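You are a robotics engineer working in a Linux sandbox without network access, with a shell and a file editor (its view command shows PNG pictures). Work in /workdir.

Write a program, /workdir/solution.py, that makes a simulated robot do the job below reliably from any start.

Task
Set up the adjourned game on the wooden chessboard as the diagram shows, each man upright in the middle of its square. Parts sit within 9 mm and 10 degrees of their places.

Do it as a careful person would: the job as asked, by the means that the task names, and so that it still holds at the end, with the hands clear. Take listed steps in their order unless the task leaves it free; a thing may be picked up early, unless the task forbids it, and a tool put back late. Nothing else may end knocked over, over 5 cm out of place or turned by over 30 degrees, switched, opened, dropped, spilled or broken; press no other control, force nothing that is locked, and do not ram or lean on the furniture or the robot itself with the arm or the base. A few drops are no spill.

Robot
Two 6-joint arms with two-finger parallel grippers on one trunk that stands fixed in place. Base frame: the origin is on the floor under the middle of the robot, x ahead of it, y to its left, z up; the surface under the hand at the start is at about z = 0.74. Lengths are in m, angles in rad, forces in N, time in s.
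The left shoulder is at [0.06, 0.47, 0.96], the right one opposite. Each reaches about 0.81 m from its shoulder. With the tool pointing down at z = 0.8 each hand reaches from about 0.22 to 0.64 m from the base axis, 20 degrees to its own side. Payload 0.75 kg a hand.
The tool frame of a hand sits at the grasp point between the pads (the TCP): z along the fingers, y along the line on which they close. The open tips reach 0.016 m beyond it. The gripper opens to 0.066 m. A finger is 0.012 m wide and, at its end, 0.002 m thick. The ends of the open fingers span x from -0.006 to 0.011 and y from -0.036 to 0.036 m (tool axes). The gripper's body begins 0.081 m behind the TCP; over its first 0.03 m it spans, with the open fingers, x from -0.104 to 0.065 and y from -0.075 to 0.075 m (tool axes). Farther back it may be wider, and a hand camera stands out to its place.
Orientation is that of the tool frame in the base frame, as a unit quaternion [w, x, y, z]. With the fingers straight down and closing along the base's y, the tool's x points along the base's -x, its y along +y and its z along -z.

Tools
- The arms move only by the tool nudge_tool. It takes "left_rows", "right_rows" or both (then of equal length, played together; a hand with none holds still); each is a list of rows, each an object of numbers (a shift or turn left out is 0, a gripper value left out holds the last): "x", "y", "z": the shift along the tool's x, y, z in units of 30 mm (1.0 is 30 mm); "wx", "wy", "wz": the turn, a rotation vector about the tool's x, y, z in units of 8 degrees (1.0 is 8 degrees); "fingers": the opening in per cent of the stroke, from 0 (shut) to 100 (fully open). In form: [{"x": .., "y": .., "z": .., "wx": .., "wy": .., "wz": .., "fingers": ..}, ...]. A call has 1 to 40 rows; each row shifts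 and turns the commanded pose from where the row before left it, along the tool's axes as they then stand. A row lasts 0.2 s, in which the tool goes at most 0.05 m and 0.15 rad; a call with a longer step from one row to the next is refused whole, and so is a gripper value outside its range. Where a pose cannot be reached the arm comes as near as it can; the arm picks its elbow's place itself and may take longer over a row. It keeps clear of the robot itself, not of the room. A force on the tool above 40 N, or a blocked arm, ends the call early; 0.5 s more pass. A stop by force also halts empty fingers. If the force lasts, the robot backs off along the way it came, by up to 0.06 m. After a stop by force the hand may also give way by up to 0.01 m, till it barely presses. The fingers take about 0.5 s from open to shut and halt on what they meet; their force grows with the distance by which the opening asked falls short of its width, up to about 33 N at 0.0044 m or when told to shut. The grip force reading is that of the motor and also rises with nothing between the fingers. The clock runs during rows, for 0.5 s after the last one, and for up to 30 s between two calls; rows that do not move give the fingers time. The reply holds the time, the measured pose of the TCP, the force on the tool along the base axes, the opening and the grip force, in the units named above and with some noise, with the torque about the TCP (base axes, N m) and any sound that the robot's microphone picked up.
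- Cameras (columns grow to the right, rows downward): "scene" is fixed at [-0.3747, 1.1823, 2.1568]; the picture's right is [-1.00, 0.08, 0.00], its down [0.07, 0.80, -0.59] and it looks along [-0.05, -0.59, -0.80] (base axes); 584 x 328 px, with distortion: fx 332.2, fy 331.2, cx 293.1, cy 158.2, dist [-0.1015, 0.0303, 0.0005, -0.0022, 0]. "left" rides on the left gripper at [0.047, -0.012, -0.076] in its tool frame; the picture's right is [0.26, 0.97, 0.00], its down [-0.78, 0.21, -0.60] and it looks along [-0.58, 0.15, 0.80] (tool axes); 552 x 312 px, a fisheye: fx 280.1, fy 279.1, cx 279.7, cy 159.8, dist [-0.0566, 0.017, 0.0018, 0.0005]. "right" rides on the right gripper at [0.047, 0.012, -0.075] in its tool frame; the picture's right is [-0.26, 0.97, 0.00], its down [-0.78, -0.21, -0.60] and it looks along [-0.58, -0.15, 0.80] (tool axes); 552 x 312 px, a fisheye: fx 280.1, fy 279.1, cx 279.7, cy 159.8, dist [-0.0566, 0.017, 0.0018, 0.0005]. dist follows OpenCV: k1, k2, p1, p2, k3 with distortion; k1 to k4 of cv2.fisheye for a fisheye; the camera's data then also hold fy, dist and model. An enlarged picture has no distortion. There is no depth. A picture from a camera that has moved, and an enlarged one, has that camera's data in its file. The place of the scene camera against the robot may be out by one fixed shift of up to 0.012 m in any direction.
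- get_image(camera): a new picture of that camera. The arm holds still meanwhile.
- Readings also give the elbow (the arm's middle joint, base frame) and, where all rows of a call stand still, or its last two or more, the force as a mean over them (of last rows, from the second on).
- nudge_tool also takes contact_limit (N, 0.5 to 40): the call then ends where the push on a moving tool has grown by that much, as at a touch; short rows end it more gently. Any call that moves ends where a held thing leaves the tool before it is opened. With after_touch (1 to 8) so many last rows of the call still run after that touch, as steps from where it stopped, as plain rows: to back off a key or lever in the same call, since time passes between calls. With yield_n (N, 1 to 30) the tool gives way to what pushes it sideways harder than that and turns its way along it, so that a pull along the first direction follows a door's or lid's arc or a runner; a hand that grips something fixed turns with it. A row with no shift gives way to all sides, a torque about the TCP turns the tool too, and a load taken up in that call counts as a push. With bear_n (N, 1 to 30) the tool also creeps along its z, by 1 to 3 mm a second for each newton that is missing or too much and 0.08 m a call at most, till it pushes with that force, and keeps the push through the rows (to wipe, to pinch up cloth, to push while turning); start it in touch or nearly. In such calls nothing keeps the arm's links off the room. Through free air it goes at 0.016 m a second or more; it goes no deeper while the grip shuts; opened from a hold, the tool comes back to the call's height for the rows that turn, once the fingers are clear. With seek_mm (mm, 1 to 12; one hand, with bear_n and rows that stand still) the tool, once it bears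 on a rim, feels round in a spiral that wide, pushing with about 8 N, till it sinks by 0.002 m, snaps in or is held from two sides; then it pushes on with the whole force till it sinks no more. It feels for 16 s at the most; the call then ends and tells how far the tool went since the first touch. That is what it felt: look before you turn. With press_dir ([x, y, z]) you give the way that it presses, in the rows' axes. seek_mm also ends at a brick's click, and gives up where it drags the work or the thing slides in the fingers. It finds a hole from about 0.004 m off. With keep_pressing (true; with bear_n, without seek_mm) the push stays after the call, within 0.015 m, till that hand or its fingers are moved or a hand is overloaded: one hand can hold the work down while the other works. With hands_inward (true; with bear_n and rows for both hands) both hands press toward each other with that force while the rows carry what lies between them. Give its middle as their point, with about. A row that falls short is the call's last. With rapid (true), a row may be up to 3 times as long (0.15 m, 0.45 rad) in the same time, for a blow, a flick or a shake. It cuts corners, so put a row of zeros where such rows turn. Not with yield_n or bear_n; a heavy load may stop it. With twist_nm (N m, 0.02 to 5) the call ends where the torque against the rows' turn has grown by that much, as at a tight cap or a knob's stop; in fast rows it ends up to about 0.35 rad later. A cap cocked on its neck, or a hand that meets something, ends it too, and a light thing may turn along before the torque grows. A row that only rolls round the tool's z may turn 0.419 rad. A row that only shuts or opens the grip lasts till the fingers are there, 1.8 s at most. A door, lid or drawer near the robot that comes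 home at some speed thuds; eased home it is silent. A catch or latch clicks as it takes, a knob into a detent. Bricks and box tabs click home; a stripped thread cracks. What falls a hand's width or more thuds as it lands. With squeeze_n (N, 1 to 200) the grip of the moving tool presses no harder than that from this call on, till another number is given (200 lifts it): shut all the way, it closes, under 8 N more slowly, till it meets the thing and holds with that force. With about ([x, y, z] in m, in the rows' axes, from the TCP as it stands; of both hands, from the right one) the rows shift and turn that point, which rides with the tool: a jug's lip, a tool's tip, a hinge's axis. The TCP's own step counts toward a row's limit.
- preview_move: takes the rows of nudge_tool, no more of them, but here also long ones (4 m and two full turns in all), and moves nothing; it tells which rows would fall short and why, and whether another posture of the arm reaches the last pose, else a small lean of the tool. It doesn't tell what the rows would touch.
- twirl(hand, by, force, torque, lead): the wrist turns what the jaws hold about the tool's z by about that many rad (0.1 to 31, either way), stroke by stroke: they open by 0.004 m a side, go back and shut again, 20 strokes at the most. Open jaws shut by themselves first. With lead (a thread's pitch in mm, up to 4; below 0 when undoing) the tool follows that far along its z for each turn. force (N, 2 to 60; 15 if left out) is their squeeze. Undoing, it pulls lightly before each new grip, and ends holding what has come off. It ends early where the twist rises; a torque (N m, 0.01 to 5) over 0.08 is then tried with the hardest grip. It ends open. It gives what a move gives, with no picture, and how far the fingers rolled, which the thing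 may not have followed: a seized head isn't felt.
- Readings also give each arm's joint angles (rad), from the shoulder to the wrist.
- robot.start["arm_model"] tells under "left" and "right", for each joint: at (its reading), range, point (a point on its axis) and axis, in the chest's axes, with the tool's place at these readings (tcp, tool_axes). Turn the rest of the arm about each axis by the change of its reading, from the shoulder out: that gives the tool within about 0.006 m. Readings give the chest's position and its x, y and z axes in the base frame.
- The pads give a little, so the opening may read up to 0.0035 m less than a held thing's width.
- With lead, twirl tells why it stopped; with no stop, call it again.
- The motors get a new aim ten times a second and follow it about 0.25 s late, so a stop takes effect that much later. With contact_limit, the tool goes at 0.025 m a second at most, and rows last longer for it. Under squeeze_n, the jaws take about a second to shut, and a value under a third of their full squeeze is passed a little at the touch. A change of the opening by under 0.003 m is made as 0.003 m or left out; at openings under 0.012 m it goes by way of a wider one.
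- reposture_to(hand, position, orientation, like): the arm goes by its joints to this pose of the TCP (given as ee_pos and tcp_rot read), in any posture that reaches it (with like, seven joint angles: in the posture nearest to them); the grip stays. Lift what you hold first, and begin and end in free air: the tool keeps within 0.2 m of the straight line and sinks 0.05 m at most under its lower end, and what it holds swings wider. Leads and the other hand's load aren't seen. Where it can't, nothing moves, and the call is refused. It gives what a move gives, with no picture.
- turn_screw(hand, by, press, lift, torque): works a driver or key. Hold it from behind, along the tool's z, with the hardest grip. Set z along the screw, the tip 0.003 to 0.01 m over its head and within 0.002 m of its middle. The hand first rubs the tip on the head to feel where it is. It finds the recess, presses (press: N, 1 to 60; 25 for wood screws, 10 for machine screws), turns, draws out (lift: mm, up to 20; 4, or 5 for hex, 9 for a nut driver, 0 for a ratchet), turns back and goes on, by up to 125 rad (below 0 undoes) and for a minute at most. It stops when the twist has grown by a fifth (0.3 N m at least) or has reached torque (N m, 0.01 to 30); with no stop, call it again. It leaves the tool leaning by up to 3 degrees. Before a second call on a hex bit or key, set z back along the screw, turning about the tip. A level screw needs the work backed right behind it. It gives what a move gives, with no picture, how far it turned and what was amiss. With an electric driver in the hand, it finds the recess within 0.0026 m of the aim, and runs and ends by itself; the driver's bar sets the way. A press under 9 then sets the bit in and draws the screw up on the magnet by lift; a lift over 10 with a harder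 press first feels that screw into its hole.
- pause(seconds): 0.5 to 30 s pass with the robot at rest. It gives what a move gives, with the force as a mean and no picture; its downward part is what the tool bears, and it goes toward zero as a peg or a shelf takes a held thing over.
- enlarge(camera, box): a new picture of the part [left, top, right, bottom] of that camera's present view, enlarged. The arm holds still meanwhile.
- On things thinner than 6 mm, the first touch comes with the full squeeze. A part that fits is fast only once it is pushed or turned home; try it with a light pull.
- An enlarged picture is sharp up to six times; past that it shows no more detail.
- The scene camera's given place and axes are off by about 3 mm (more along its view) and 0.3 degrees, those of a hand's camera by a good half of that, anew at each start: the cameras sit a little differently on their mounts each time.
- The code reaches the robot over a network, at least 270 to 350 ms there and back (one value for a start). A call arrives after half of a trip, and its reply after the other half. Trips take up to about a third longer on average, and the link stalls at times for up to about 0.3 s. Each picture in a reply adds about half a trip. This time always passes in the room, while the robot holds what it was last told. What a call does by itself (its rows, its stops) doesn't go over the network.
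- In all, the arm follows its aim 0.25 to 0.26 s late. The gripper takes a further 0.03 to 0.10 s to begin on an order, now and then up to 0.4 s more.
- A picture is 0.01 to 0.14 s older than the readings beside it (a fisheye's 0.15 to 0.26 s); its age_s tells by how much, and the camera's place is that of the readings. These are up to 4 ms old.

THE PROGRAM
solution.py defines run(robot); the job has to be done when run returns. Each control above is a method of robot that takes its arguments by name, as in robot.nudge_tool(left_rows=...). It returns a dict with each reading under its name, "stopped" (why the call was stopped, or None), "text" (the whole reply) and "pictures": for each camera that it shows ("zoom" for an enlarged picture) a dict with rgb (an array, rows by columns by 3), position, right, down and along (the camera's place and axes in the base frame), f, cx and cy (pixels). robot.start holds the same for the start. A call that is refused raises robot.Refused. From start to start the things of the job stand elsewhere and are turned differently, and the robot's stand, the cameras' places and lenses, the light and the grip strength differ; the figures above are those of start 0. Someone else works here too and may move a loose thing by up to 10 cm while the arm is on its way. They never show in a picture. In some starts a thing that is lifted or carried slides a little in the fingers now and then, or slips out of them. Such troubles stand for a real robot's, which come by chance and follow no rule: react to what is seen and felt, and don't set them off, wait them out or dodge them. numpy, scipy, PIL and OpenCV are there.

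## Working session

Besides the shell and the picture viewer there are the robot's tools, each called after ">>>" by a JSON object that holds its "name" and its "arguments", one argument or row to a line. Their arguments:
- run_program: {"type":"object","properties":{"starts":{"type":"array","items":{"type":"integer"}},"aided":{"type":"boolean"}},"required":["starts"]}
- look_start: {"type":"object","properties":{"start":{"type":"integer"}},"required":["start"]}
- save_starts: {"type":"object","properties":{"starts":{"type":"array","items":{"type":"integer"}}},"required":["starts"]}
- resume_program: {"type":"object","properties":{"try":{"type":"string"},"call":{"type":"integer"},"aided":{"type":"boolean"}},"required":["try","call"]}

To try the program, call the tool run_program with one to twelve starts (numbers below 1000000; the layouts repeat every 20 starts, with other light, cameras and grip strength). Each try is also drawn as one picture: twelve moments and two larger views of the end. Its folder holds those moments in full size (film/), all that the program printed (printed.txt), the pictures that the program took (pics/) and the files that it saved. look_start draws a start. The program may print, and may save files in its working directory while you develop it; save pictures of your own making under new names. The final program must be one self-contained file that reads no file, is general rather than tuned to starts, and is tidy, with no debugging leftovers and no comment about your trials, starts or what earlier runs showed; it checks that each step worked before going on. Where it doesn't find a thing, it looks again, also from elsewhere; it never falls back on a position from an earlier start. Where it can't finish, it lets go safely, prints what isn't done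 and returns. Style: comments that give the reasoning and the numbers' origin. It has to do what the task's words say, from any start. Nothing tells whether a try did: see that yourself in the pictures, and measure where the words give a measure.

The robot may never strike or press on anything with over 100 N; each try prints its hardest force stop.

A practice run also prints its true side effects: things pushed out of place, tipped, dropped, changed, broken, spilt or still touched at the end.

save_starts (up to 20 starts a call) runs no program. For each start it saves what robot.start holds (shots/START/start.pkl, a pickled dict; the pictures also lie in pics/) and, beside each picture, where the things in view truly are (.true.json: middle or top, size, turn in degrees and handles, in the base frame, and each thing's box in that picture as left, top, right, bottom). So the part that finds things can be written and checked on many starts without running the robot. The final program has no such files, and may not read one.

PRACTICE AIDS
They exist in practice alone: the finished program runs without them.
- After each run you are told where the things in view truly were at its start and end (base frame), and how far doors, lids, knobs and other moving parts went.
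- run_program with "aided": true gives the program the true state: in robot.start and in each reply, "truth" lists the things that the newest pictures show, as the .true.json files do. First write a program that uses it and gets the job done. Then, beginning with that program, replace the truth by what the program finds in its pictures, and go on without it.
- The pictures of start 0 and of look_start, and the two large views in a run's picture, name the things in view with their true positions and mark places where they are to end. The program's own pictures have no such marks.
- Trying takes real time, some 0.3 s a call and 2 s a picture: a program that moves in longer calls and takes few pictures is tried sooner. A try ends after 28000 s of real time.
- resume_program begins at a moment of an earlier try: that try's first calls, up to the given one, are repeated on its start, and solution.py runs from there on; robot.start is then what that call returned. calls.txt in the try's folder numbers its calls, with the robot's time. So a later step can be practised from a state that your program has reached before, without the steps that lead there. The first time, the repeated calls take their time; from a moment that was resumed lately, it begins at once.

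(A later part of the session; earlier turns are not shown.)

View /workdir/out/m_scene0.png

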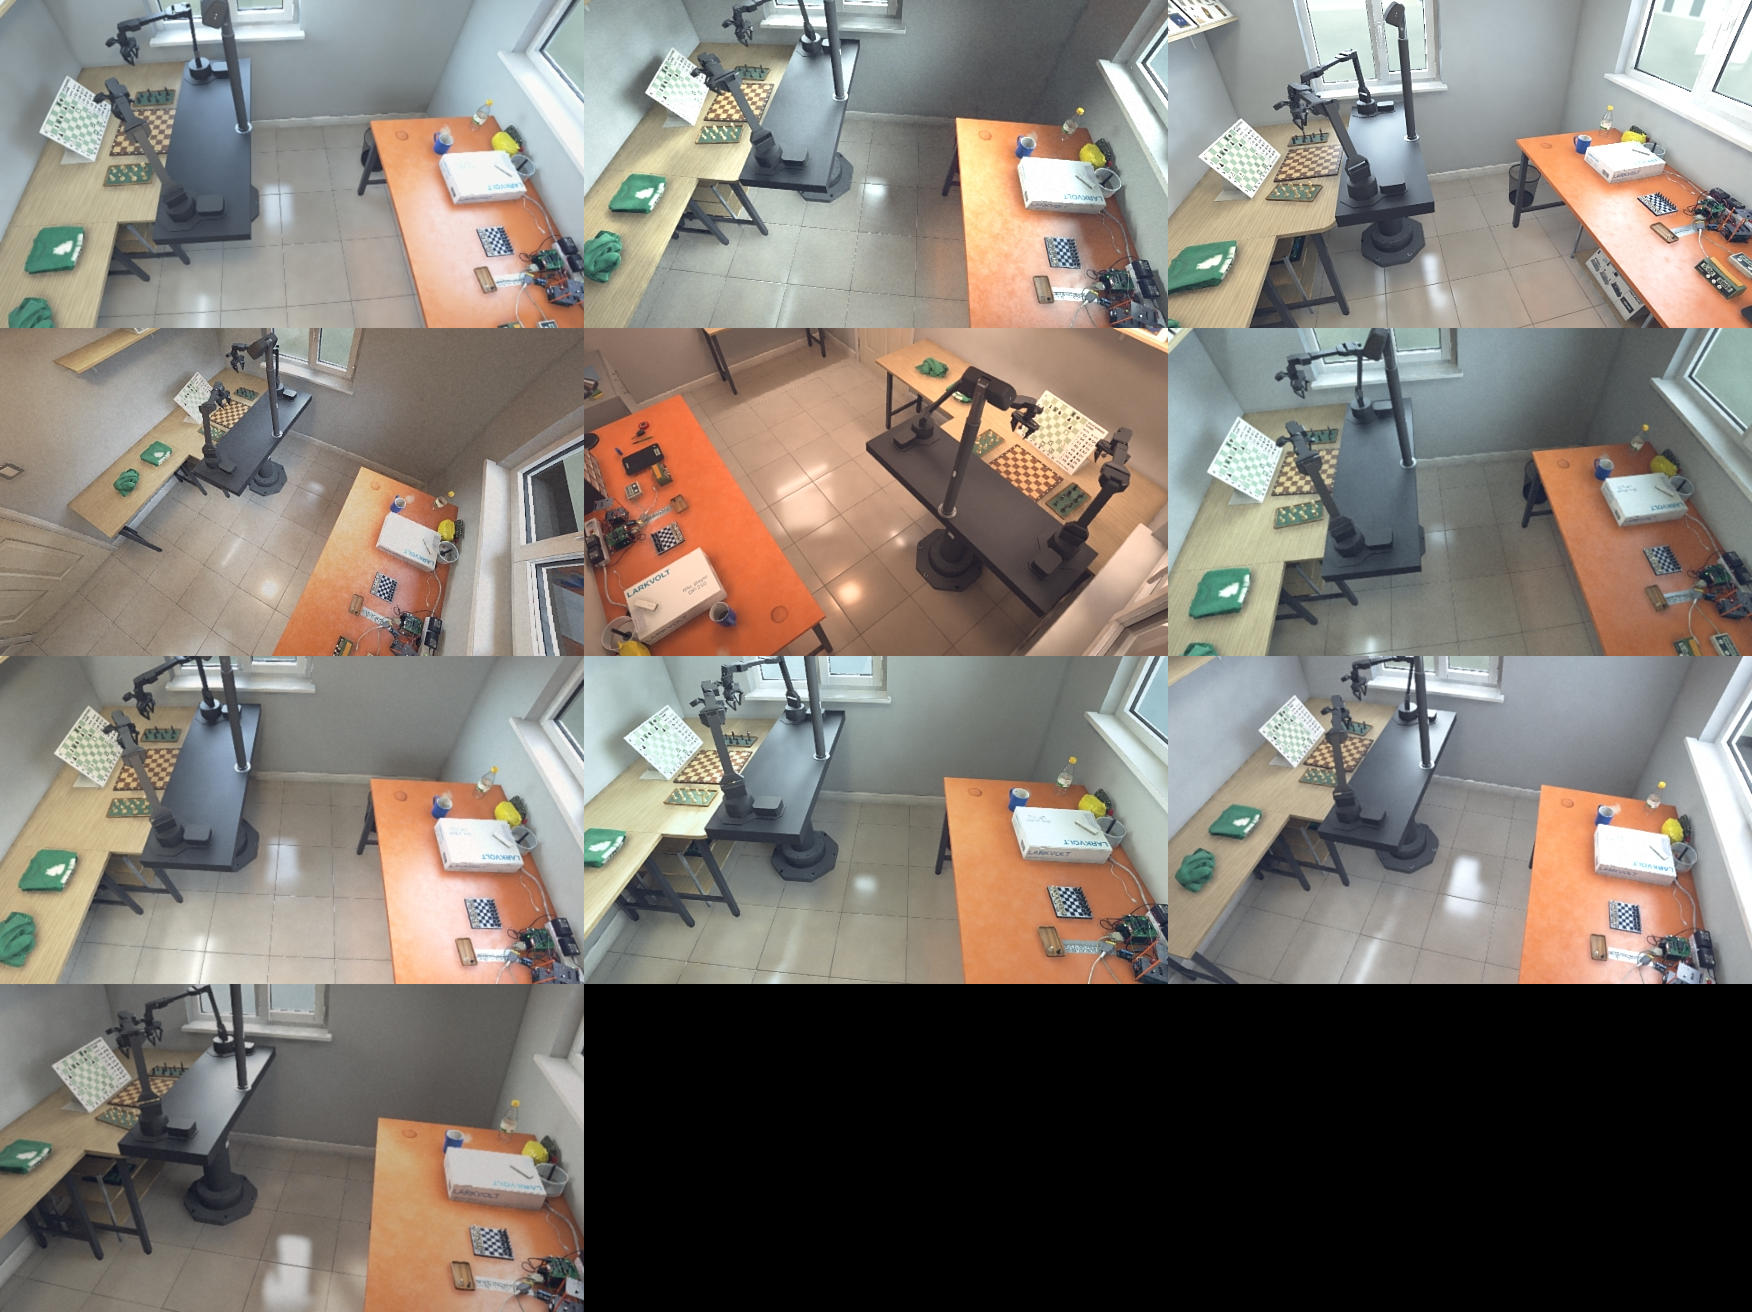

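View /workdir/out/m_left0.png

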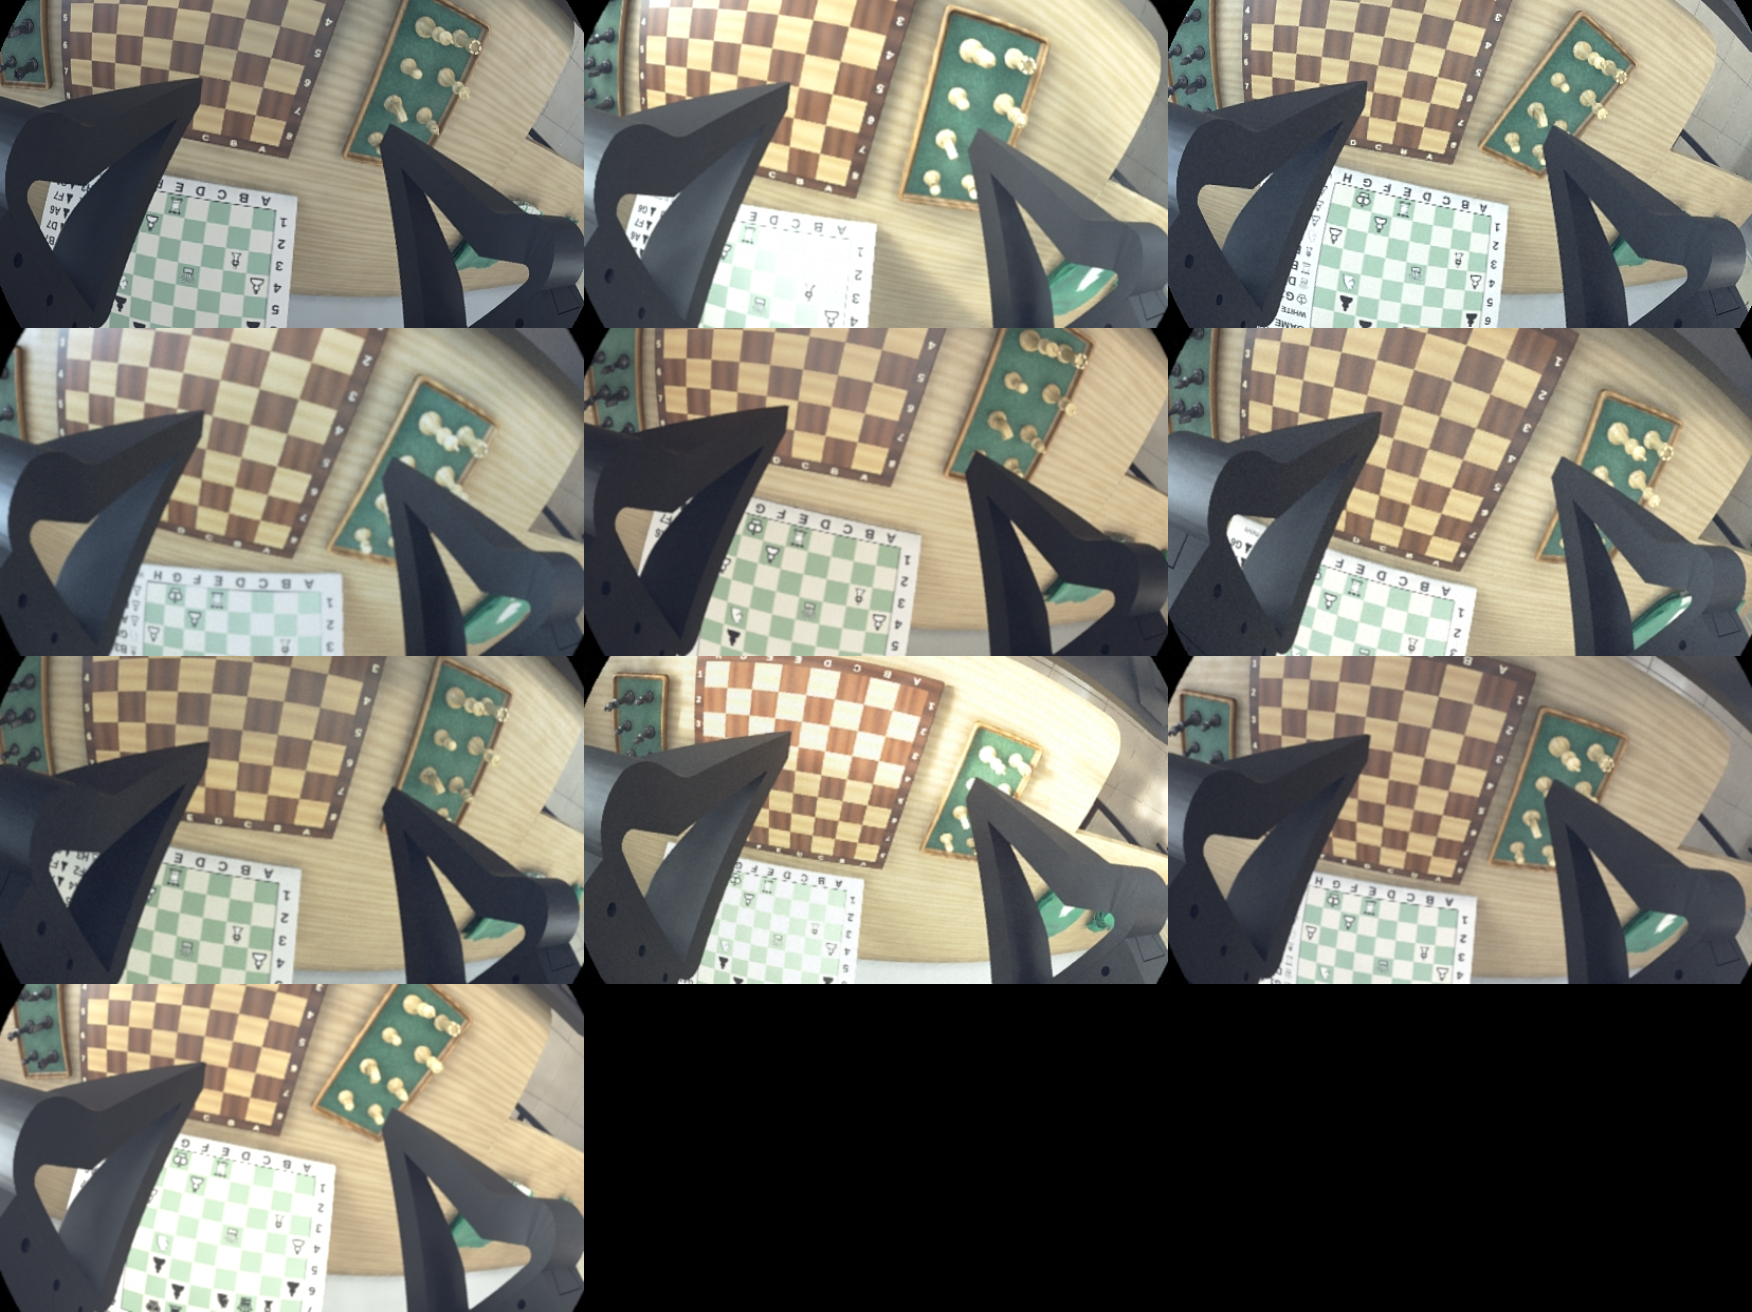

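View /workdir/out/m_scene1.png

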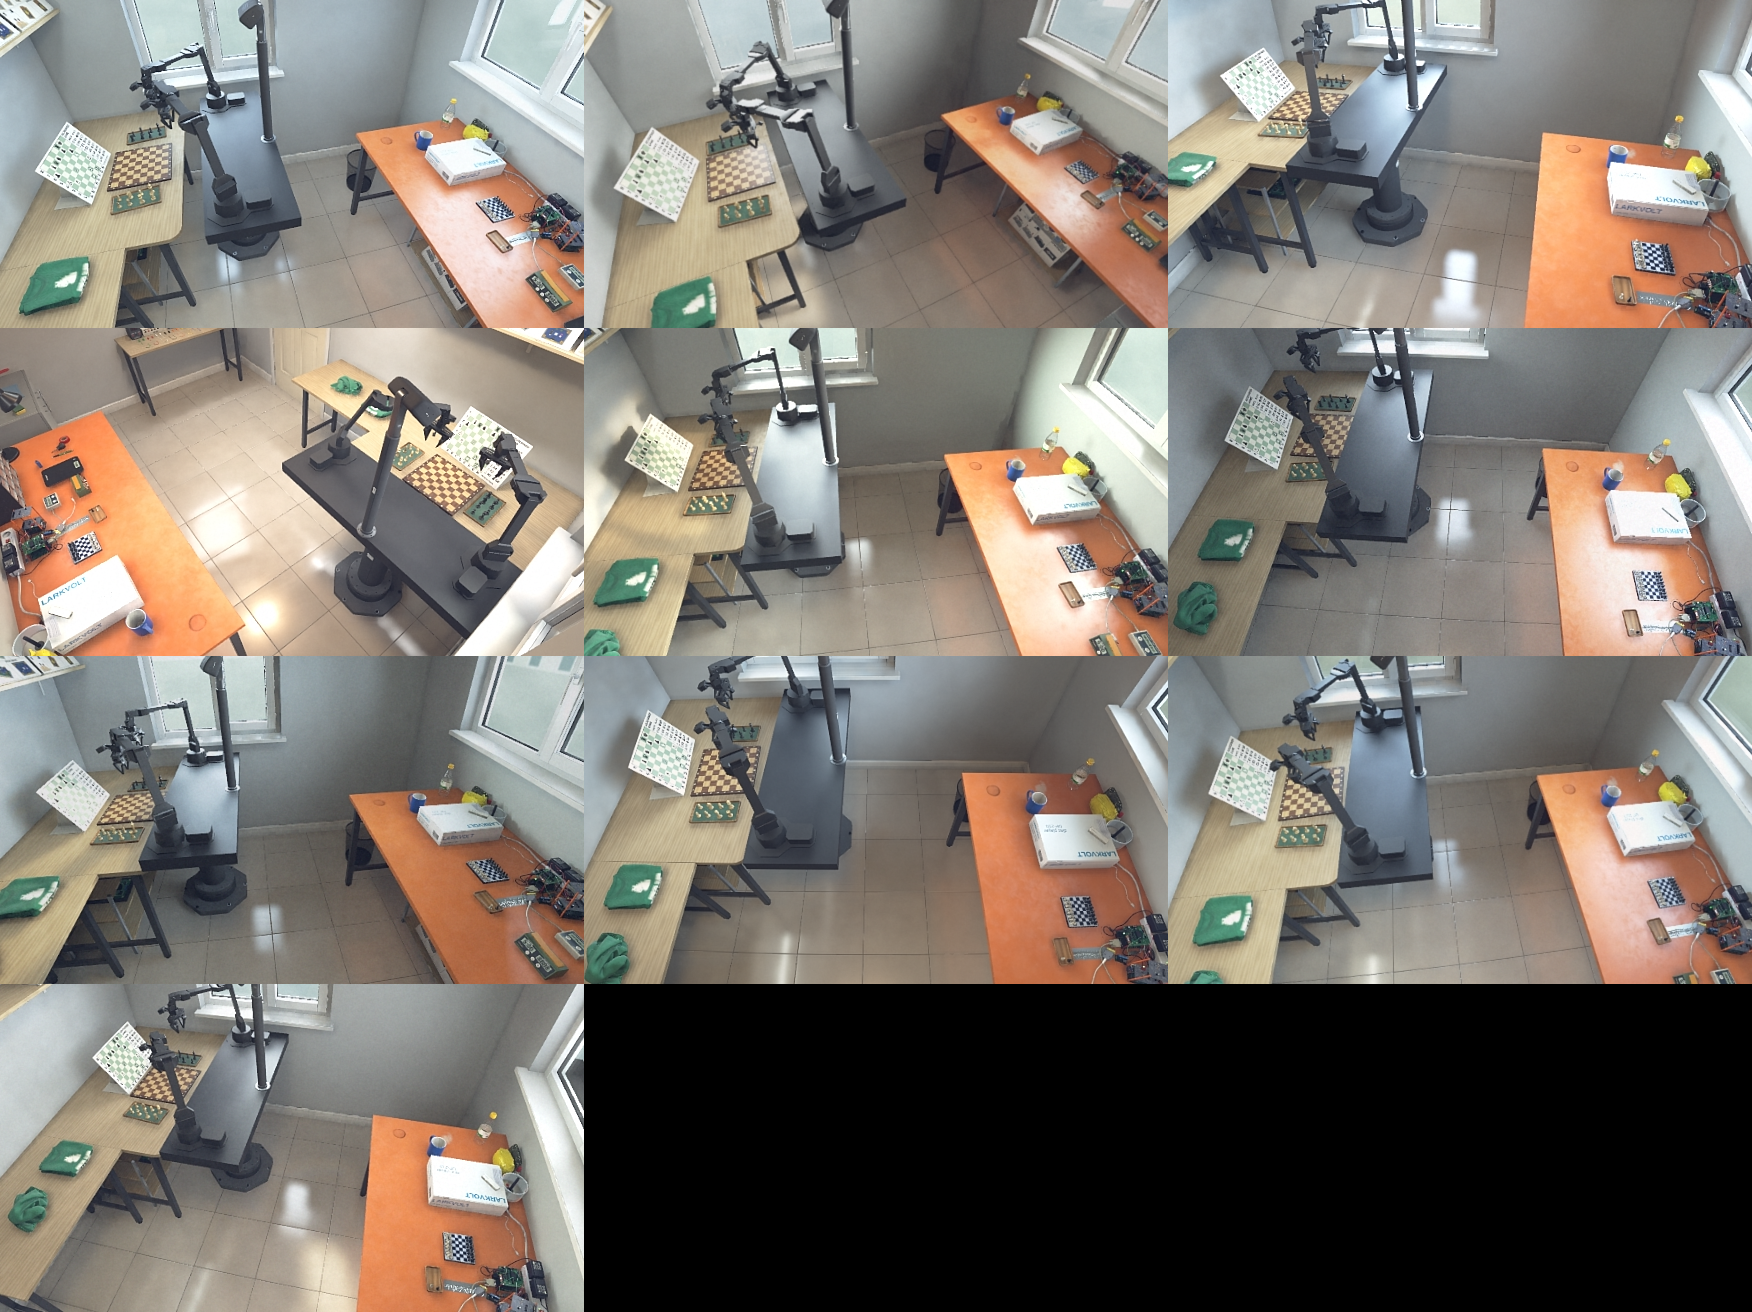

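View /workdir/out/m_right1.png

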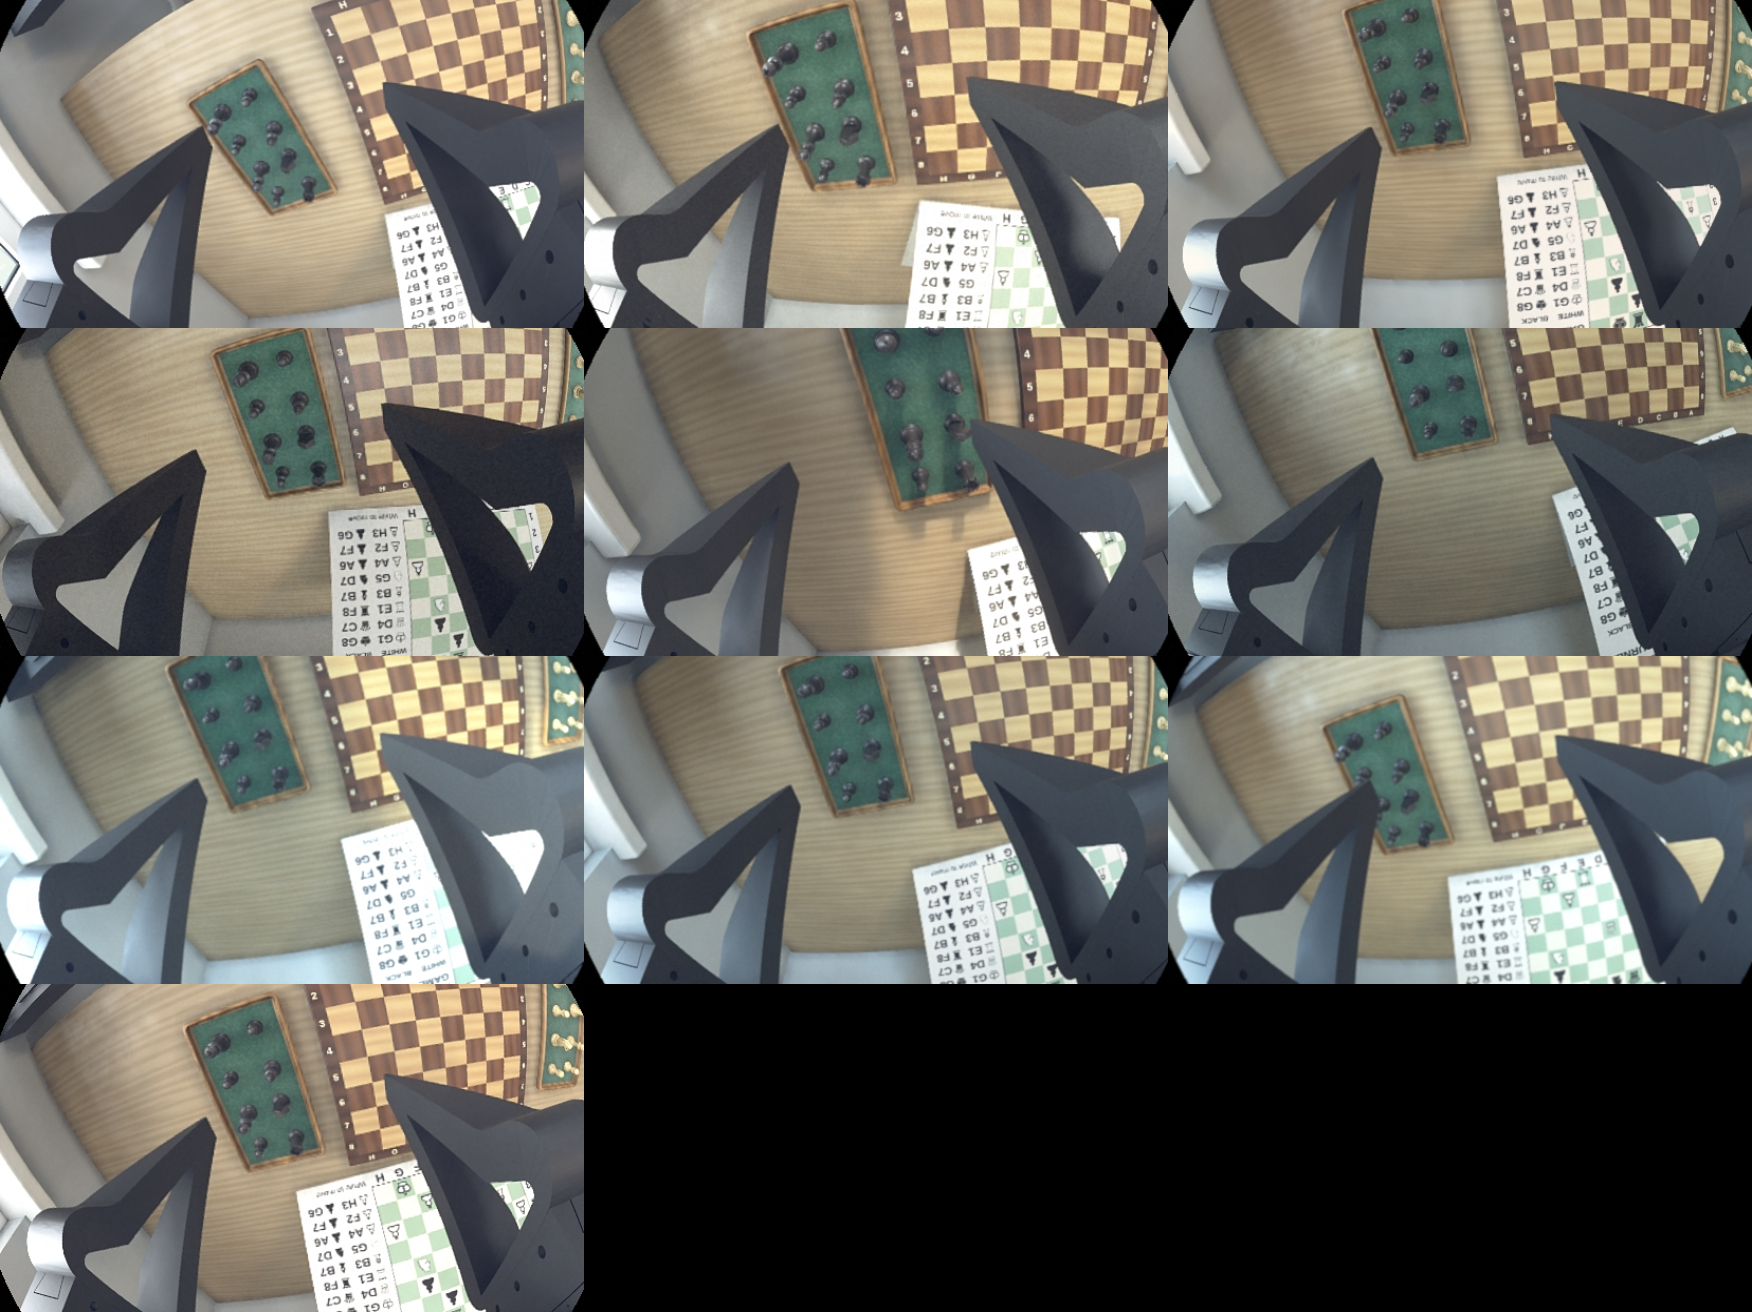

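>>> {"name": "look_start", "arguments": {
  "start": 10
}}

```text
t: 0.0
left_ee_pos: [0.2831, 0.0586, 1.0706]
left_tcp_rot: [-0.005, 0.003, 1.0, 0.01]
left_contact_force: [0.8, 0.3, -0.5]
left_torque: [0.02, -0.03, 0.0]
left_opening: 0.066
left_grip_force: 0.0
left_joint angles: [1.073, 0.429, 0.0, 0.932, 0.0, 1.805, 1.068]
left_elbow: [0.1448, 0.3131, 1.2079]
right_ee_pos: [0.3847, -0.2412, 1.0362]
right_tcp_rot: [-0.009, -0.002, 1.0, -0.006]
right_contact_force: [0.3, 0.4, -0.3]
right_torque: [0.01, 0.02, 0.02]
right_opening: 0.066
right_grip_force: 0.1
right_joint angles: [0.614, 0.143, 0.0, 1.47, 0.0, 1.55, 0.609]
right_elbow: [0.1428, -0.4121, 1.248]
chest position: [-0.0001, -0.0002, 0.96]
chest axes: [[1.0, 0.0, 0.0], [0.0, 1.0, 0.0], [0.0, 0.0, 1.0]]
pictures: runs/002_start10/pics/000_scene.png, runs/002_start10/pics/000_right.png, runs/002_start10/pics/000_left.png
```

View /workdir/runs/002_start10/pics/000_left.png

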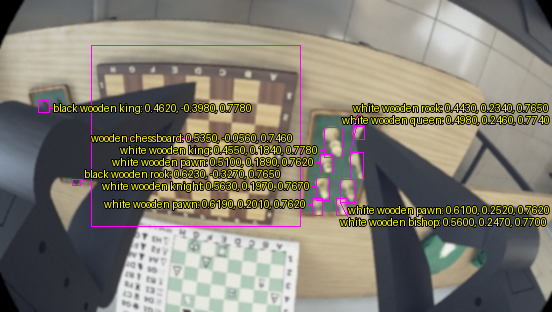

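```bash
cd /workdir; ls -R runs | head -30; cat shots/10/pics/000_left.true.json | head -c 1500
```

```text
runs:
002_start10

runs/002_start10:
pics

runs/002_start10/pics:
000_left.json
000_left.png
000_right.json
000_right.png
000_scene.json
000_scene.png
{"time_s": 0.0, "things": [{"name": "wooden chessboard", "centre": [0.535, -0.056, 0.746], "size": [0.34, 0.34, 0.013], "yaw": -88.0, "tilt": 0, "foot_top_z": [0.74, 0.753], "box": [91, 45, 300, 226]}, {"name": "white wooden king", "centre": [0.455, 0.184, 0.778], "size": [0.027, 0.027, 0.066], "yaw": -102.0, "tilt": 0, "foot_top_z": [0.745, 0.811], "box": [324, 127, 342, 157]}, {"name": "white wooden queen", "centre": [0.498, 0.246, 0.774], "size": [0.026, 0.026, 0.058], "yaw": 120.0, "tilt": 0, "foot_top_z": [0.745, 0.803], "box": [350, 152, 363, 179]}, {"name": "white wooden rook", "centre": [0.443, 0.234, 0.765], "size": [0.024, 0.024, 0.04], "yaw": -69.0, "tilt": 0, "foot_top_z": [0.745, 0.784], "box": [353, 126, 364, 139]}, {"name": "white wooden bishop", "centre": [0.56, 0.247, 0.77], "size": [0.024, 0.024, 0.05], "yaw": -137.0, "tilt": 0, "foot_top_z": [0.745, 0.795], "box": [340, 179, 355, 202]}, {"name": "white wooden knight", "centre": [0.563, 0.197, 0.767], "size": [0.024, 0.024, 0.044], "yaw": 44.0, "tilt": 0, "foot_top_z": [0.745, 0.789], "box": [316, 177, 329, 200]}, {"name": "white wooden pawn", "centre": [0.51, 0.189, 0.762], "size": [0.021, 0.021, 0.034], "yaw": 122.0, "tilt": 0, "foot_top_z": [0.745, 0.779], "box": [320, 154, 332, 173]}, {"name": "white wooden pawn", "centre": [0.619, 0.201, 0.762], "size": [0.021, 0.021, 0.034], "yaw": -134.0, "tilt": 0, "foot_top_z": [0.745, 0.779], "box": [312, 198, 322, 215]}, {"name": "white wooden pawn", "centre": [0.
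```

```bash
cd /workdir; cat > solution.py <<'E'
import numpy as np, time, pickle
def run(robot):
    print(dir(robot))
    def show(tag,r):
        print(tag, r['t'] if 't' in r else None, r.get('left_ee_pos'), r.get('left_tcp_rot'), r.get('left_opening'), r.get('left_contact_force'), r['stopped'], list(r.get('pictures',{}).keys()), round(time.time()-t0,2))
    t0=time.time()
    log=[]
    show('start',robot.start)
    print(robot.start.get('truth'))
    r=robot.nudge_tool(left_rows=[{}]); show('zero',r); print(r['text']); print(r.keys())
    r=robot.nudge_tool(left_rows=[{}]); show('zero',r)
    r=robot.nudge_tool(left_rows=[{'z':1}]); show('z1',r)
    r=robot.pause(seconds=1); show('pause',r)
    r=robot.nudge_tool(left_rows=[{'z':-1}]); show('z-1',r)
    r=robot.pause(seconds=1); show('pause',r)
    for i in range(6):
        r=robot.nudge_tool(left_rows=[{'y':0.05}]); show('y1.5mm',r)
    for i in range(6):
        r=robot.nudge_tool(left_rows=[{'y':-0.05}]); show('y-1.5mm',r)
    r=robot.preview_move(left_rows=[{'x':-10}]); print(r)
    r=robot.get_image(camera='left'); show('img',r); print(r['text']); log.append(r)
    r=robot.enlarge(camera='left',box=[100,150,330,312]); show('enl',r); print(r['text']); log.append(r)
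    print({k:v for k,v in r['pictures']['zoom'].items() if k!='rgb'}, r['pictures']['zoom']['rgb'].shape)
    r=robot.enlarge(camera='scene',box=[30,70,130,170]); show('enl',r); print(r['text']); log.append(r)
    print({k:v for k,v in r['pictures']['zoom'].items() if k!='rgb'}, r['pictures']['zoom']['rgb'].shape)
    r=robot.enlarge(camera='left',box=[320,0,480,160]); show('enl',r); log.append(r)
    print({k:v for k,v in r['pictures']['zoom'].items() if k!='rgb'}, r['pictures']['zoom']['rgb'].shape)
    r=robot.enlarge(camera='left',box=[0,0,552,312]); show('enl',r); log.append(r)
    print({k:v for k,v in r['pictures']['zoom'].items() if k!='rgb'}, r['pictures']['zoom']['rgb'].shape)
    for f in (50,20,0):
        r=robot.nudge_tool(left_rows=[{'fingers':f}]); show('f',r)
        r=robot.get_image(camera='left'); show('img',r); log.append(r)
    pickle.dump(log,open('log.pkl','wb'))
E
```

```text
(no output)
```

>>> {"name": "run_program", "arguments": {
  "starts": [0],
  "aided": true
}}

```text
start 0: the program ran to its end; ended at 31 s after 30 calls; force stops 0; side effects: none; picture: runs/003_start0/film.png
truly, at the start (base frame, m): wooden chessboard middle [0.362, -0.104, 0.746], turned -91.0 degrees; white wooden king middle [0.313, 0.168, 0.778], turned -108.0 degrees; white wooden queen middle [0.363, 0.225, 0.774], turned 113.0 degrees; white wooden rook middle [0.307, 0.219, 0.765], turned -75.0 degrees; white wooden bishop middle [0.425, 0.219, 0.77], turned -144.0 degrees; white wooden knight middle [0.422, 0.169, 0.767], turned 37.0 degrees; white wooden pawn middle [0.368, 0.167, 0.762], turned 116.0 degrees; white wooden pawn middle [0.478, 0.167, 0.762], turned -140.0 degrees; black wooden king middle [0.283, -0.4, 0.778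], turned -176.0 degrees; black wooden queen middle [0.391, -0.399, 0.774], turned 15.0 degrees; black wooden rook middle [0.449, -0.346, 0.765], turned -126.0 degrees; black wooden bishop middle [0.339, -0.347, 0.77], turned -133.0 degrees; black wooden knight middle [0.389, -0.35, 0.767], turned 88.0 degrees; black wooden pawn middle [0.334, -0.404, 0.762], turned -89.0 degrees; black wooden pawn middle [0.445, -0.4, 0.762], turned -151.0 degrees; black wooden pawn middle [0.278, -0.351, 0.762], turned 170.0 degrees
truly, at the end (base frame, m): wooden chessboard middle [0.362, -0.104, 0.746], turned -91.0 degrees; white wooden king middle [0.313, 0.168, 0.778], turned -108.0 degrees; white wooden queen middle [0.363, 0.225, 0.774], turned 113.0 degrees; white wooden rook middle [0.307, 0.219, 0.765], turned -75.0 degrees; white wooden bishop middle [0.425, 0.219, 0.77], turned -144.0 degrees; white wooden knight middle [0.422, 0.169, 0.767], turned 37.0 degrees; white wooden pawn middle [0.368, 0.167, 0.762], turned 116.0 degrees; white wooden pawn middle [0.478, 0.167, 0.762], turned -140.0 degrees; white wooden pawn middle [0.475, 0.218, 0.762], turned -157.0 degrees; black wooden king middle [0.283, -0.4, 0.778], turned -176.0 degrees; black wooden queen middle [0.391, -0.399, 0.774], turned 15.0 degrees; black wooden rook middle [0.449, -0.346, 0.765], turned -126.0 degrees; black wooden bishop middle [0.339, -0.347, 0.77], turned -133.0 degrees; black wooden knight middle [0.389, -0.35, 0.767], turned 88.0 degrees; black wooden pawn middle [0.334, -0.404, 0.762], turned -89.0 degrees; black wooden pawn middle [0.445, -0.4, 0.762], turned -151.0 degrees
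centre': [0.339, -0.347, 0.77], 'size': [0.024, 0.024, 0.05], 'yaw': -133.0, 'tilt': 0, 'foot_top_z': [0.745, 0.795]}, {'name': 'black wooden knight', 'centre': [0.389, -0.35, 0.767], 'size': [0.024, 0.024, 0.044], 'yaw': 88.0, 'tilt': 0, 'foot_top_z': [0.745, 0.789]}, {'name': 'black wooden pawn', 'centre': [0.334, -0.404, 0.762], 'size': [0.021, 0.021, 0.034], 'yaw': -89.0, 'tilt': 0, 'foot_top_z': [0.745, 0.779]}, {'name': 'black wooden pawn', 'centre': [0.445, -0.4, 0.762], 'size': [0.021, 0.021, 0.034], 'yaw': -151.0, 'tilt': 0, 'foot_top_z': [0.745, 0.779]}, {'name': 'black wooden pawn', 'centre': [0.278, -0.351, 0.762], 'size': [0.021, 0.021, 0.034], 'yaw': 170.0, 'tilt': 0, 'foot_top_z': [0.745, 0.779]}], 'pictures': {}}
img None None None None None None ['left'] 24.21
taken
enl None None None None None None ['zoom'] 26.34
1.78 times; it has an f, cx and cy of its own
{'position': array([0.3084, 0.0031, 1.0767]), 'right': array([-0.2491,  0.9682,  0.0211]), 'down': array([0.7853, 0.1893, 0.5895]), 'along': array([ 0.5667,  0.1634, -0.8076]), 'f': 497.5, 'cx': 448.9, 'cy': 95.4, 'age_s': 0.199} (552, 552, 3)
enl None None None None None None ['zoom'] 27.74
3.08 times; it has an f, cx and cy of its own
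{'position': array([-0.3747,  1.1823,  2.1568]), 'right': array([-0.9966,  0.0819,  0.    ]), 'down': array([ 0.0659,  0.8022, -0.5934]), 'along': array([-0.0486, -0.5914, -0.8049]), 'f': 1022.3, 'cx': 976.7, 'cy': 289.2, 'age_s': 0.085} (327, 584, 3)
enl None None None None None None ['zoom'] 29.65
{'position': array([0.3084, 0.003 , 1.0767]), 'right': array([-0.2491,  0.9682,  0.0207]), 'down': array([0.7852, 0.1894, 0.5897]), 'along': array([ 0.5669,  0.1631, -0.8075]), 'f': 583.4, 'cx': -84.7, 'cy': 530.4, 'age_s': 0.171} (552, 552, 3)
enl None None None None None None ['zoom'] 31.4
{'position': array([0.3084, 0.0029, 1.0767]), 'right': array([-0.2491,  0.9682,  0.0206]), 'down': array([0.7852, 0.1895, 0.5897]), 'along': array([ 0.567 ,  0.163 , -0.8074]), 'f': 128.7, 'cx': 275.8, 'cy': 275.8, 'age_s': 0.188} (552, 552, 3)
f 26.4 [0.354, 0.0171, 1.0002] [-0.005, 0.004, 1.0, 0.01] 0.033 [-3.2, 4.9, -1.8] None [] 32.5
img None None None None None None ['left'] 34.23
f 28.2 [0.3541, 0.0174, 1.0001] [-0.005, 0.004, 1.0, 0.01] 0.013 [-3.9, 6.3, -1.1] None [] 35.32
img None None None None None None ['left'] 37.71
f 30.1 [0.3544, 0.0155, 0.9973] [-0.006, 0.004, 1.0, 0.01] 0.0 [1.6, -2.8, 0.5] None [] 38.86
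img None None None None None None ['left'] 40.56
```

```bash
cd /workdir; ls runs/003_start0 runs/003_start0/pics runs/003_start0/film; cut -c1-420 runs/003_start0/printed.txt | head -60; cat runs/003_start0/calls.txt | cut -c1-100 | head -8
```

```text
runs/003_start0:
calls.txt
film
film.png
log.pkl
pics
printed.txt
solution.py

runs/003_start0/film:
00_0s.png
01_5s.png
02_5s.png
03_10s.png
04_10s.png
05_16s.png
06_16s.png
07_22s.png
08_22s.png
09_28s.png
10_28s.png
11_31s.png

runs/003_start0/pics:
000_left.json
000_left.png
000_right.json
000_right.png
000_scene.json
000_scene.png
024_left.json
024_left.png
025_zoom.json
025_zoom.png
026_zoom.json
026_zoom.png
027_zoom.json
027_zoom.png
028_zoom.json
028_zoom.png
030_left.json
030_left.png
033_left.json
033_left.png
035_left.json
035_left.png
['Refused', '__class__', '__delattr__', '__dict__', '__dir__', '__doc__', '__eq__', '__firstlineno__', '__format__', '__ge__', '__getattr__', '__getattribute__', '__getstate__', '__gt__', '__hash__', '__init__', '__init_subclass__', '__le__', '__lt__', '__module__', '__ne__', '__new__', '__reduce__', '__reduce_ex__', '__repr__', '__setattr__', '__sizeof__', '__static_attributes__', '__str__', '__subclasshook__', '__w
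start 0.0 [0.3521, 0.0151, 0.998] [-0.007, 0.003, 1.0, 0.01] 0.066 [0.3, -0.7, 0.1] None ['scene', 'right', 'left'] 0.0
[{'name': 'wooden chessboard', 'centre': [0.362, -0.104, 0.746], 'size': [0.34, 0.34, 0.013], 'yaw': -91.0, 'tilt': 0, 'foot_top_z': [0.74, 0.753]}, {'name': 'white wooden king', 'centre': [0.313, 0.168, 0.778], 'size': [0.027, 0.027, 0.066], 'yaw': -108.0, 'tilt': 0, 'foot_top_z': [0.745, 0.811]}, {'name': 'white wooden queen', 'centre': [0.363, 0.225, 0.774], 'size': [0.026, 0.026, 0.058], 'yaw': 113.0, 'tilt': 0, 
zero 0.9 [0.3522, 0.015, 0.9933] [-0.009, 0.003, 1.0, 0.011] 0.066 [5.1, -9.1, 2.5] None [] 0.78
t: 0.9
left_ee_pos: [0.3522, 0.015, 0.9933]
left_tcp_rot: [-0.009, 0.003, 1.0, 0.011]
left_contact_force: [5.1, -9.1, 2.5]
left_mean force: [5.29, -8.42, 2.22]
left_torque: [0.1, 0.01, -0.01]
left_opening: 0.066
left_grip_force: 0.0
left_joint angles: [0.998, 0.778, 0.0, 0.586, 0.003, 1.806, 0.993]
left_elbow: [0.197, 0.2569, 1.1319]
right_ee_pos: [0.3899, -0.3876, 1.0315]
right_tcp_rot: [-0.01, 0.0, 1.0, -0.003]
right_contact_force: [-0.8, -0.1, -1.1]
right_mean force: [-1.06, -0.09, -0.52]
right_torque: [-0.04, 0.01, 0.0]
right_opening: 0.066
right_grip_force: 0.0
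right_joint angles: [0.244, -0.047, 0.0, 1.721, 0.0, 1.487, 0.243]
right_elbow: [0.1039, -0.4591, 1.262]
left joints allow a turn about the tool's z of: [4.014, -1.92]
chest position: [-0.0002, 0.0, 0.9599]
chest axes: [[1.0, 0.0, 0.0], [0.0, 1.0, 0.0], [0.0, 0.0, 1.0]]
dict_keys(['stopped', 'text', 't', 'left_ee_pos', 'left_tcp_rot', 'left_contact_force', 'left_mean force', 'left_torque', 'left_opening', 'left_grip_force', 'left_joint angles', 'left_elbow', 'right_ee_pos', 'right_tcp_rot', 'right_contact_force', 'right_mean force', 'right_torque', 'right_opening', 'right_grip_force', 'right_joint angles', 'right_elbow', "left joints allow a turn about the tool's z of", 'chest posit
zero 2.0 [0.3521, 0.0151, 0.9934] [-0.009, 0.003, 1.0, 0.011] 0.066 [4.9, -7.5, 1.6] None [] 1.64
z1 3.1 [0.3513, 0.0158, 0.9585] [-0.011, 0.004, 1.0, 0.015] 0.066 [6.4, -10.5, 1.4] None [] 2.58
pause 5.1 [0.3512, 0.0161, 0.9584] [-0.01, 0.004, 1.0, 0.014] 0.066 [5.5, -9.3, 1.3] None [] 4.08
z-1 6.2 [0.3499, 0.0187, 0.995] [-0.008, 0.003, 1.0, 0.01] 0.066 [-4.8, 6.6, -2.0] None [] 6.08
pause 8.1 [0.35, 0.0185, 0.9976] [-0.007, 0.003, 1.0, 0.009] 0.066 [-5.6, 7.5, -3.4] None [] 7.45
y1.5mm 9.1 [0.3501, 0.0186, 0.9977] [-0.007, 0.003, 1.0, 0.009] 0.066 [-2.6, 5.0, -1.9] None [] 8.29
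y1.5mm 10.4 [0.3498, 0.0191, 0.9981] [-0.008, 0.003, 1.0, 0.01] 0.066 [-3.8, 5.6, -3.1] None [] 9.34
y1.5mm 11.7 [0.3503, 0.0186, 0.9981] [-0.007, 0.002, 1.0, 0.008] 0.066 [3.0, -4.7, 1.7] None [] 11.14
y1.5mm 12.9 [0.3497, 0.0196, 0.9934] [-0.009, 0.004, 1.0, 0.013] 0.066 [4.2, -8.5, 2.7] None [] 12.04
y1.5mm 13.9 [0.3494, 0.0205, 0.9892] [-0.011, 0.004, 1.0, 0.016] 0.066 [5.6, -11.2, 2.5] None [] 12.9
y1.5mm 15.1 [0.3503, 0.0222, 0.99] [-0.01, 0.004, 1.0, 0.015] 0.066 [7.1, -10.6, 1.9] None [] 13.79
y-1.5mm 16.2 [0.35, 0.023, 0.9917] [-0.011, 0.004, 1.0, 0.017] 0.066 [-2.8, 3.8, -2.7] None [] 14.71
y-1.5mm 17.3 [0.3507, 0.0221, 0.9961] [-0.009, 0.004, 1.0, 0.013] 0.066 [-2.8, 4.1, -2.5] None [] 16.45
y-1.5mm 18.4 [0.3513, 0.0209, 1.0002] [-0.006, 0.004, 1.0, 0.009] 0.066 [-6.3, 8.9, -3.0] None [] 17.44
y-1.5mm 19.5 [0.3524, 0.0196, 1.0003] [-0.007, 0.004, 1.0, 0.01] 0.066 [-5.5, 9.6, -4.2] None [] 18.33
y-1.5mm 20.6 [0.3528, 0.0185, 1.0004] [-0.007, 0.004, 1.0, 0.01] 0.066 [-6.4, 9.7, -1.6] None [] 19.19
y-1.5mm 21.7 [0.3536, 0.0176, 1.0006] [-0.006, 0.004, 1.0, 0.009] 0.066 [-5.9, 9.9, -3.0] None [] 20.05
{'stopped': None, 'text': 'left hand would fall short: row 1 (row 1: the arm is stretched; short by 0.279 m and 0.0 rad; no clear posture reaches the last pose from here)', 'left hand would fall short': 'row 1 (row 1: the arm is stretched; short by 0.279 m and 0.0 rad; no clear posture reaches the last pose from here)', 'truth': [{'name': 'wooden chessboard', 'centre': [0.362, -0.104, 0.746], 'size': [0.34, 0.34, 0.0
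img None None None None None None ['left'] 24.21
taken
enl None None None None None None ['zoom'] 26.34
1.78 times; it has an f, cx and cy of its own
{'position': array([0.3084, 0.0031, 1.0767]), 'right': array([-0.2491,  0.9682,  0.0211]), 'down': array([0.7853, 0.1893, 0.5895]), 'along': array([ 0.5667,  0.1634, -0.8076]), 'f': 497.5, 'cx': 448.9, 'cy': 95.4, 'age_s': 0.199} (552, 552, 3)
enl None None None None None None ['zoom'] 27.74
3.08 times; it has an f, cx and cy of its own
{'position': array([-0.3747,  1.1823,  2.1568]), 'right': array([-0.9966,  0.0819,  0.    ]), 'down': array([ 0.0659,  0.8022, -0.5934]), 'along': array([-0.0486, -0.5914, -0.8049]), 'f': 1022.3, 'cx': 976.7, 'cy': 289.2, 'age_s': 0.085} (327, 584, 3)
enl None None None None None None ['zoom'] 29.65
{'position': array([0.3084, 0.003 , 1.0767]), 'right': array([-0.2491,  0.9682,  0.0207]), 'down': array([0.7852, 0.1894, 0.5897]), 'along': array([ 0.5669,  0.1631, -0.8075]), 'f': 583.4, 'cx': -84.7, 'cy': 530.4, 'age_s': 0.171} (552, 552, 3)
enl None None None None None None ['zoom'] 31.4
{'position': array([0.3084, 0.0029, 1.0767]), 'right': array([-0.2491,  0.9682,  0.0206]), 'down': array([0.7852, 0.1895, 0.5897]), 'along': array([ 0.567 ,  0.163 , -0.8074]), 'f': 128.7, 'cx': 275.8, 'cy': 275.8, 'age_s': 0.188} (552, 552, 3)
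f 26.4 [0.354, 0.0171, 1.0002] [-0.005, 0.004, 1.0, 0.01] 0.033 [-3.2, 4.9, -1.8] None [] 32.5
img None None None None None None ['left'] 34.23
f 28.2 [0.3541, 0.0174, 1.0001] [-0.005, 0.004, 1.0, 0.01] 0.013 [-3.9, 6.3, -1.1] None [] 35.32
1 0.9 s nudge_tool
2 2.0 s nudge_tool
3 3.1 s nudge_tool
4 5.1 s pause
5 6.2 s nudge_tool
6 8.1 s pause
7 9.1 s nudge_tool
8 10.4 s nudge_tool
```

View /workdir/runs/003_start0/film.png

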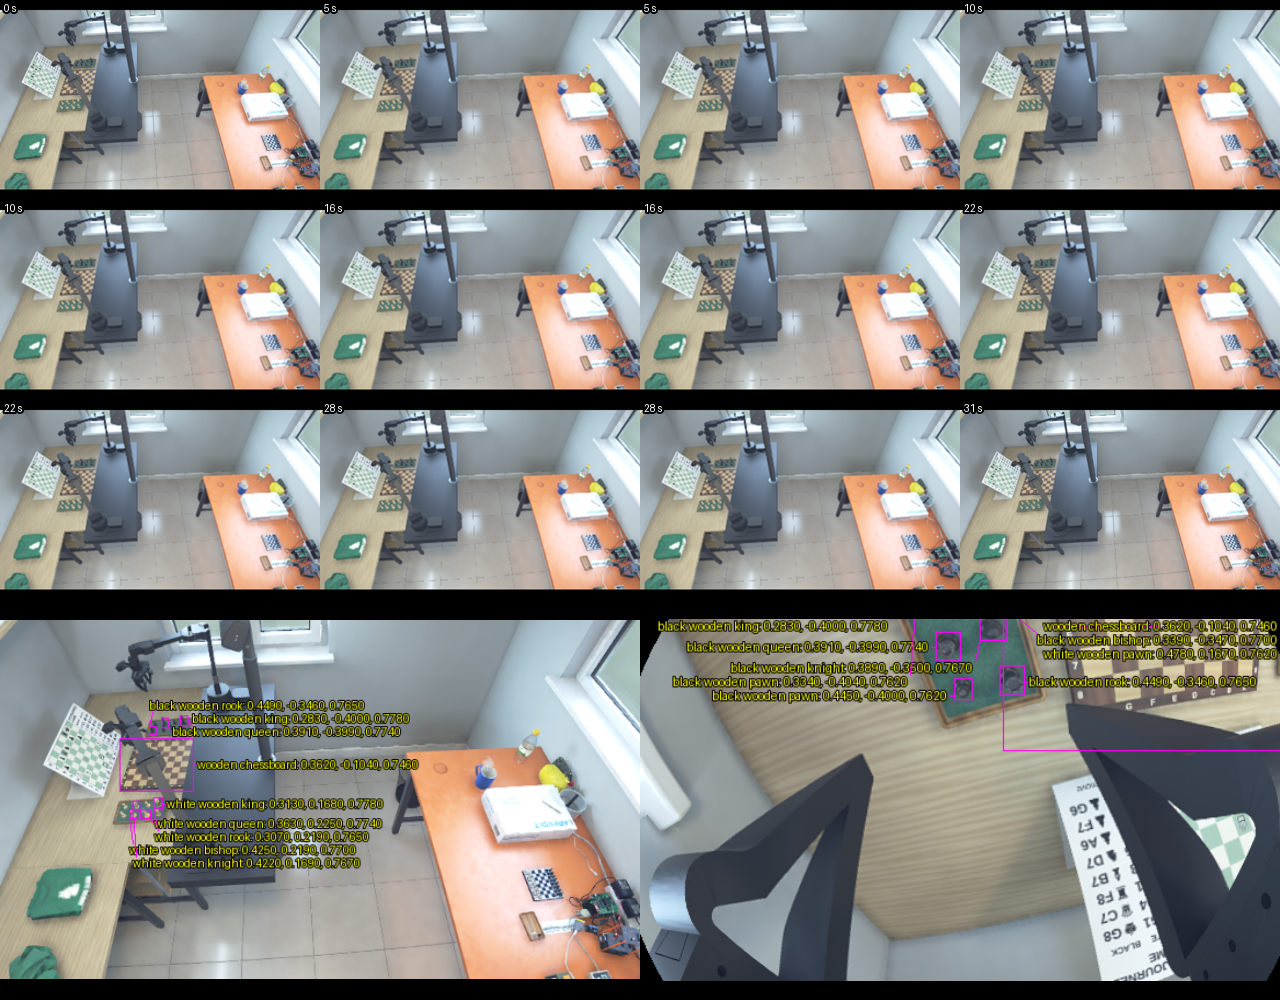

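```bash
cd /workdir; python3 -c "
import cv2,numpy as np
p='runs/003_start0/pics/'
a=[cv2.imread(p+f) for f in ['025_zoom.png','027_zoom.png','026_zoom.png']]
a[2]=np.vstack([a[2][:,:552],np.zeros((552-327,552,3),np.uint8)])
b=[cv2.imread(p+f) for f in ['030_left.png','033_left.png','035_left.png']]
cv2.imwrite('out/a.png',np.vstack([np.hstack(a),np.hstack(b)]))"
```

```text
(no output)
```

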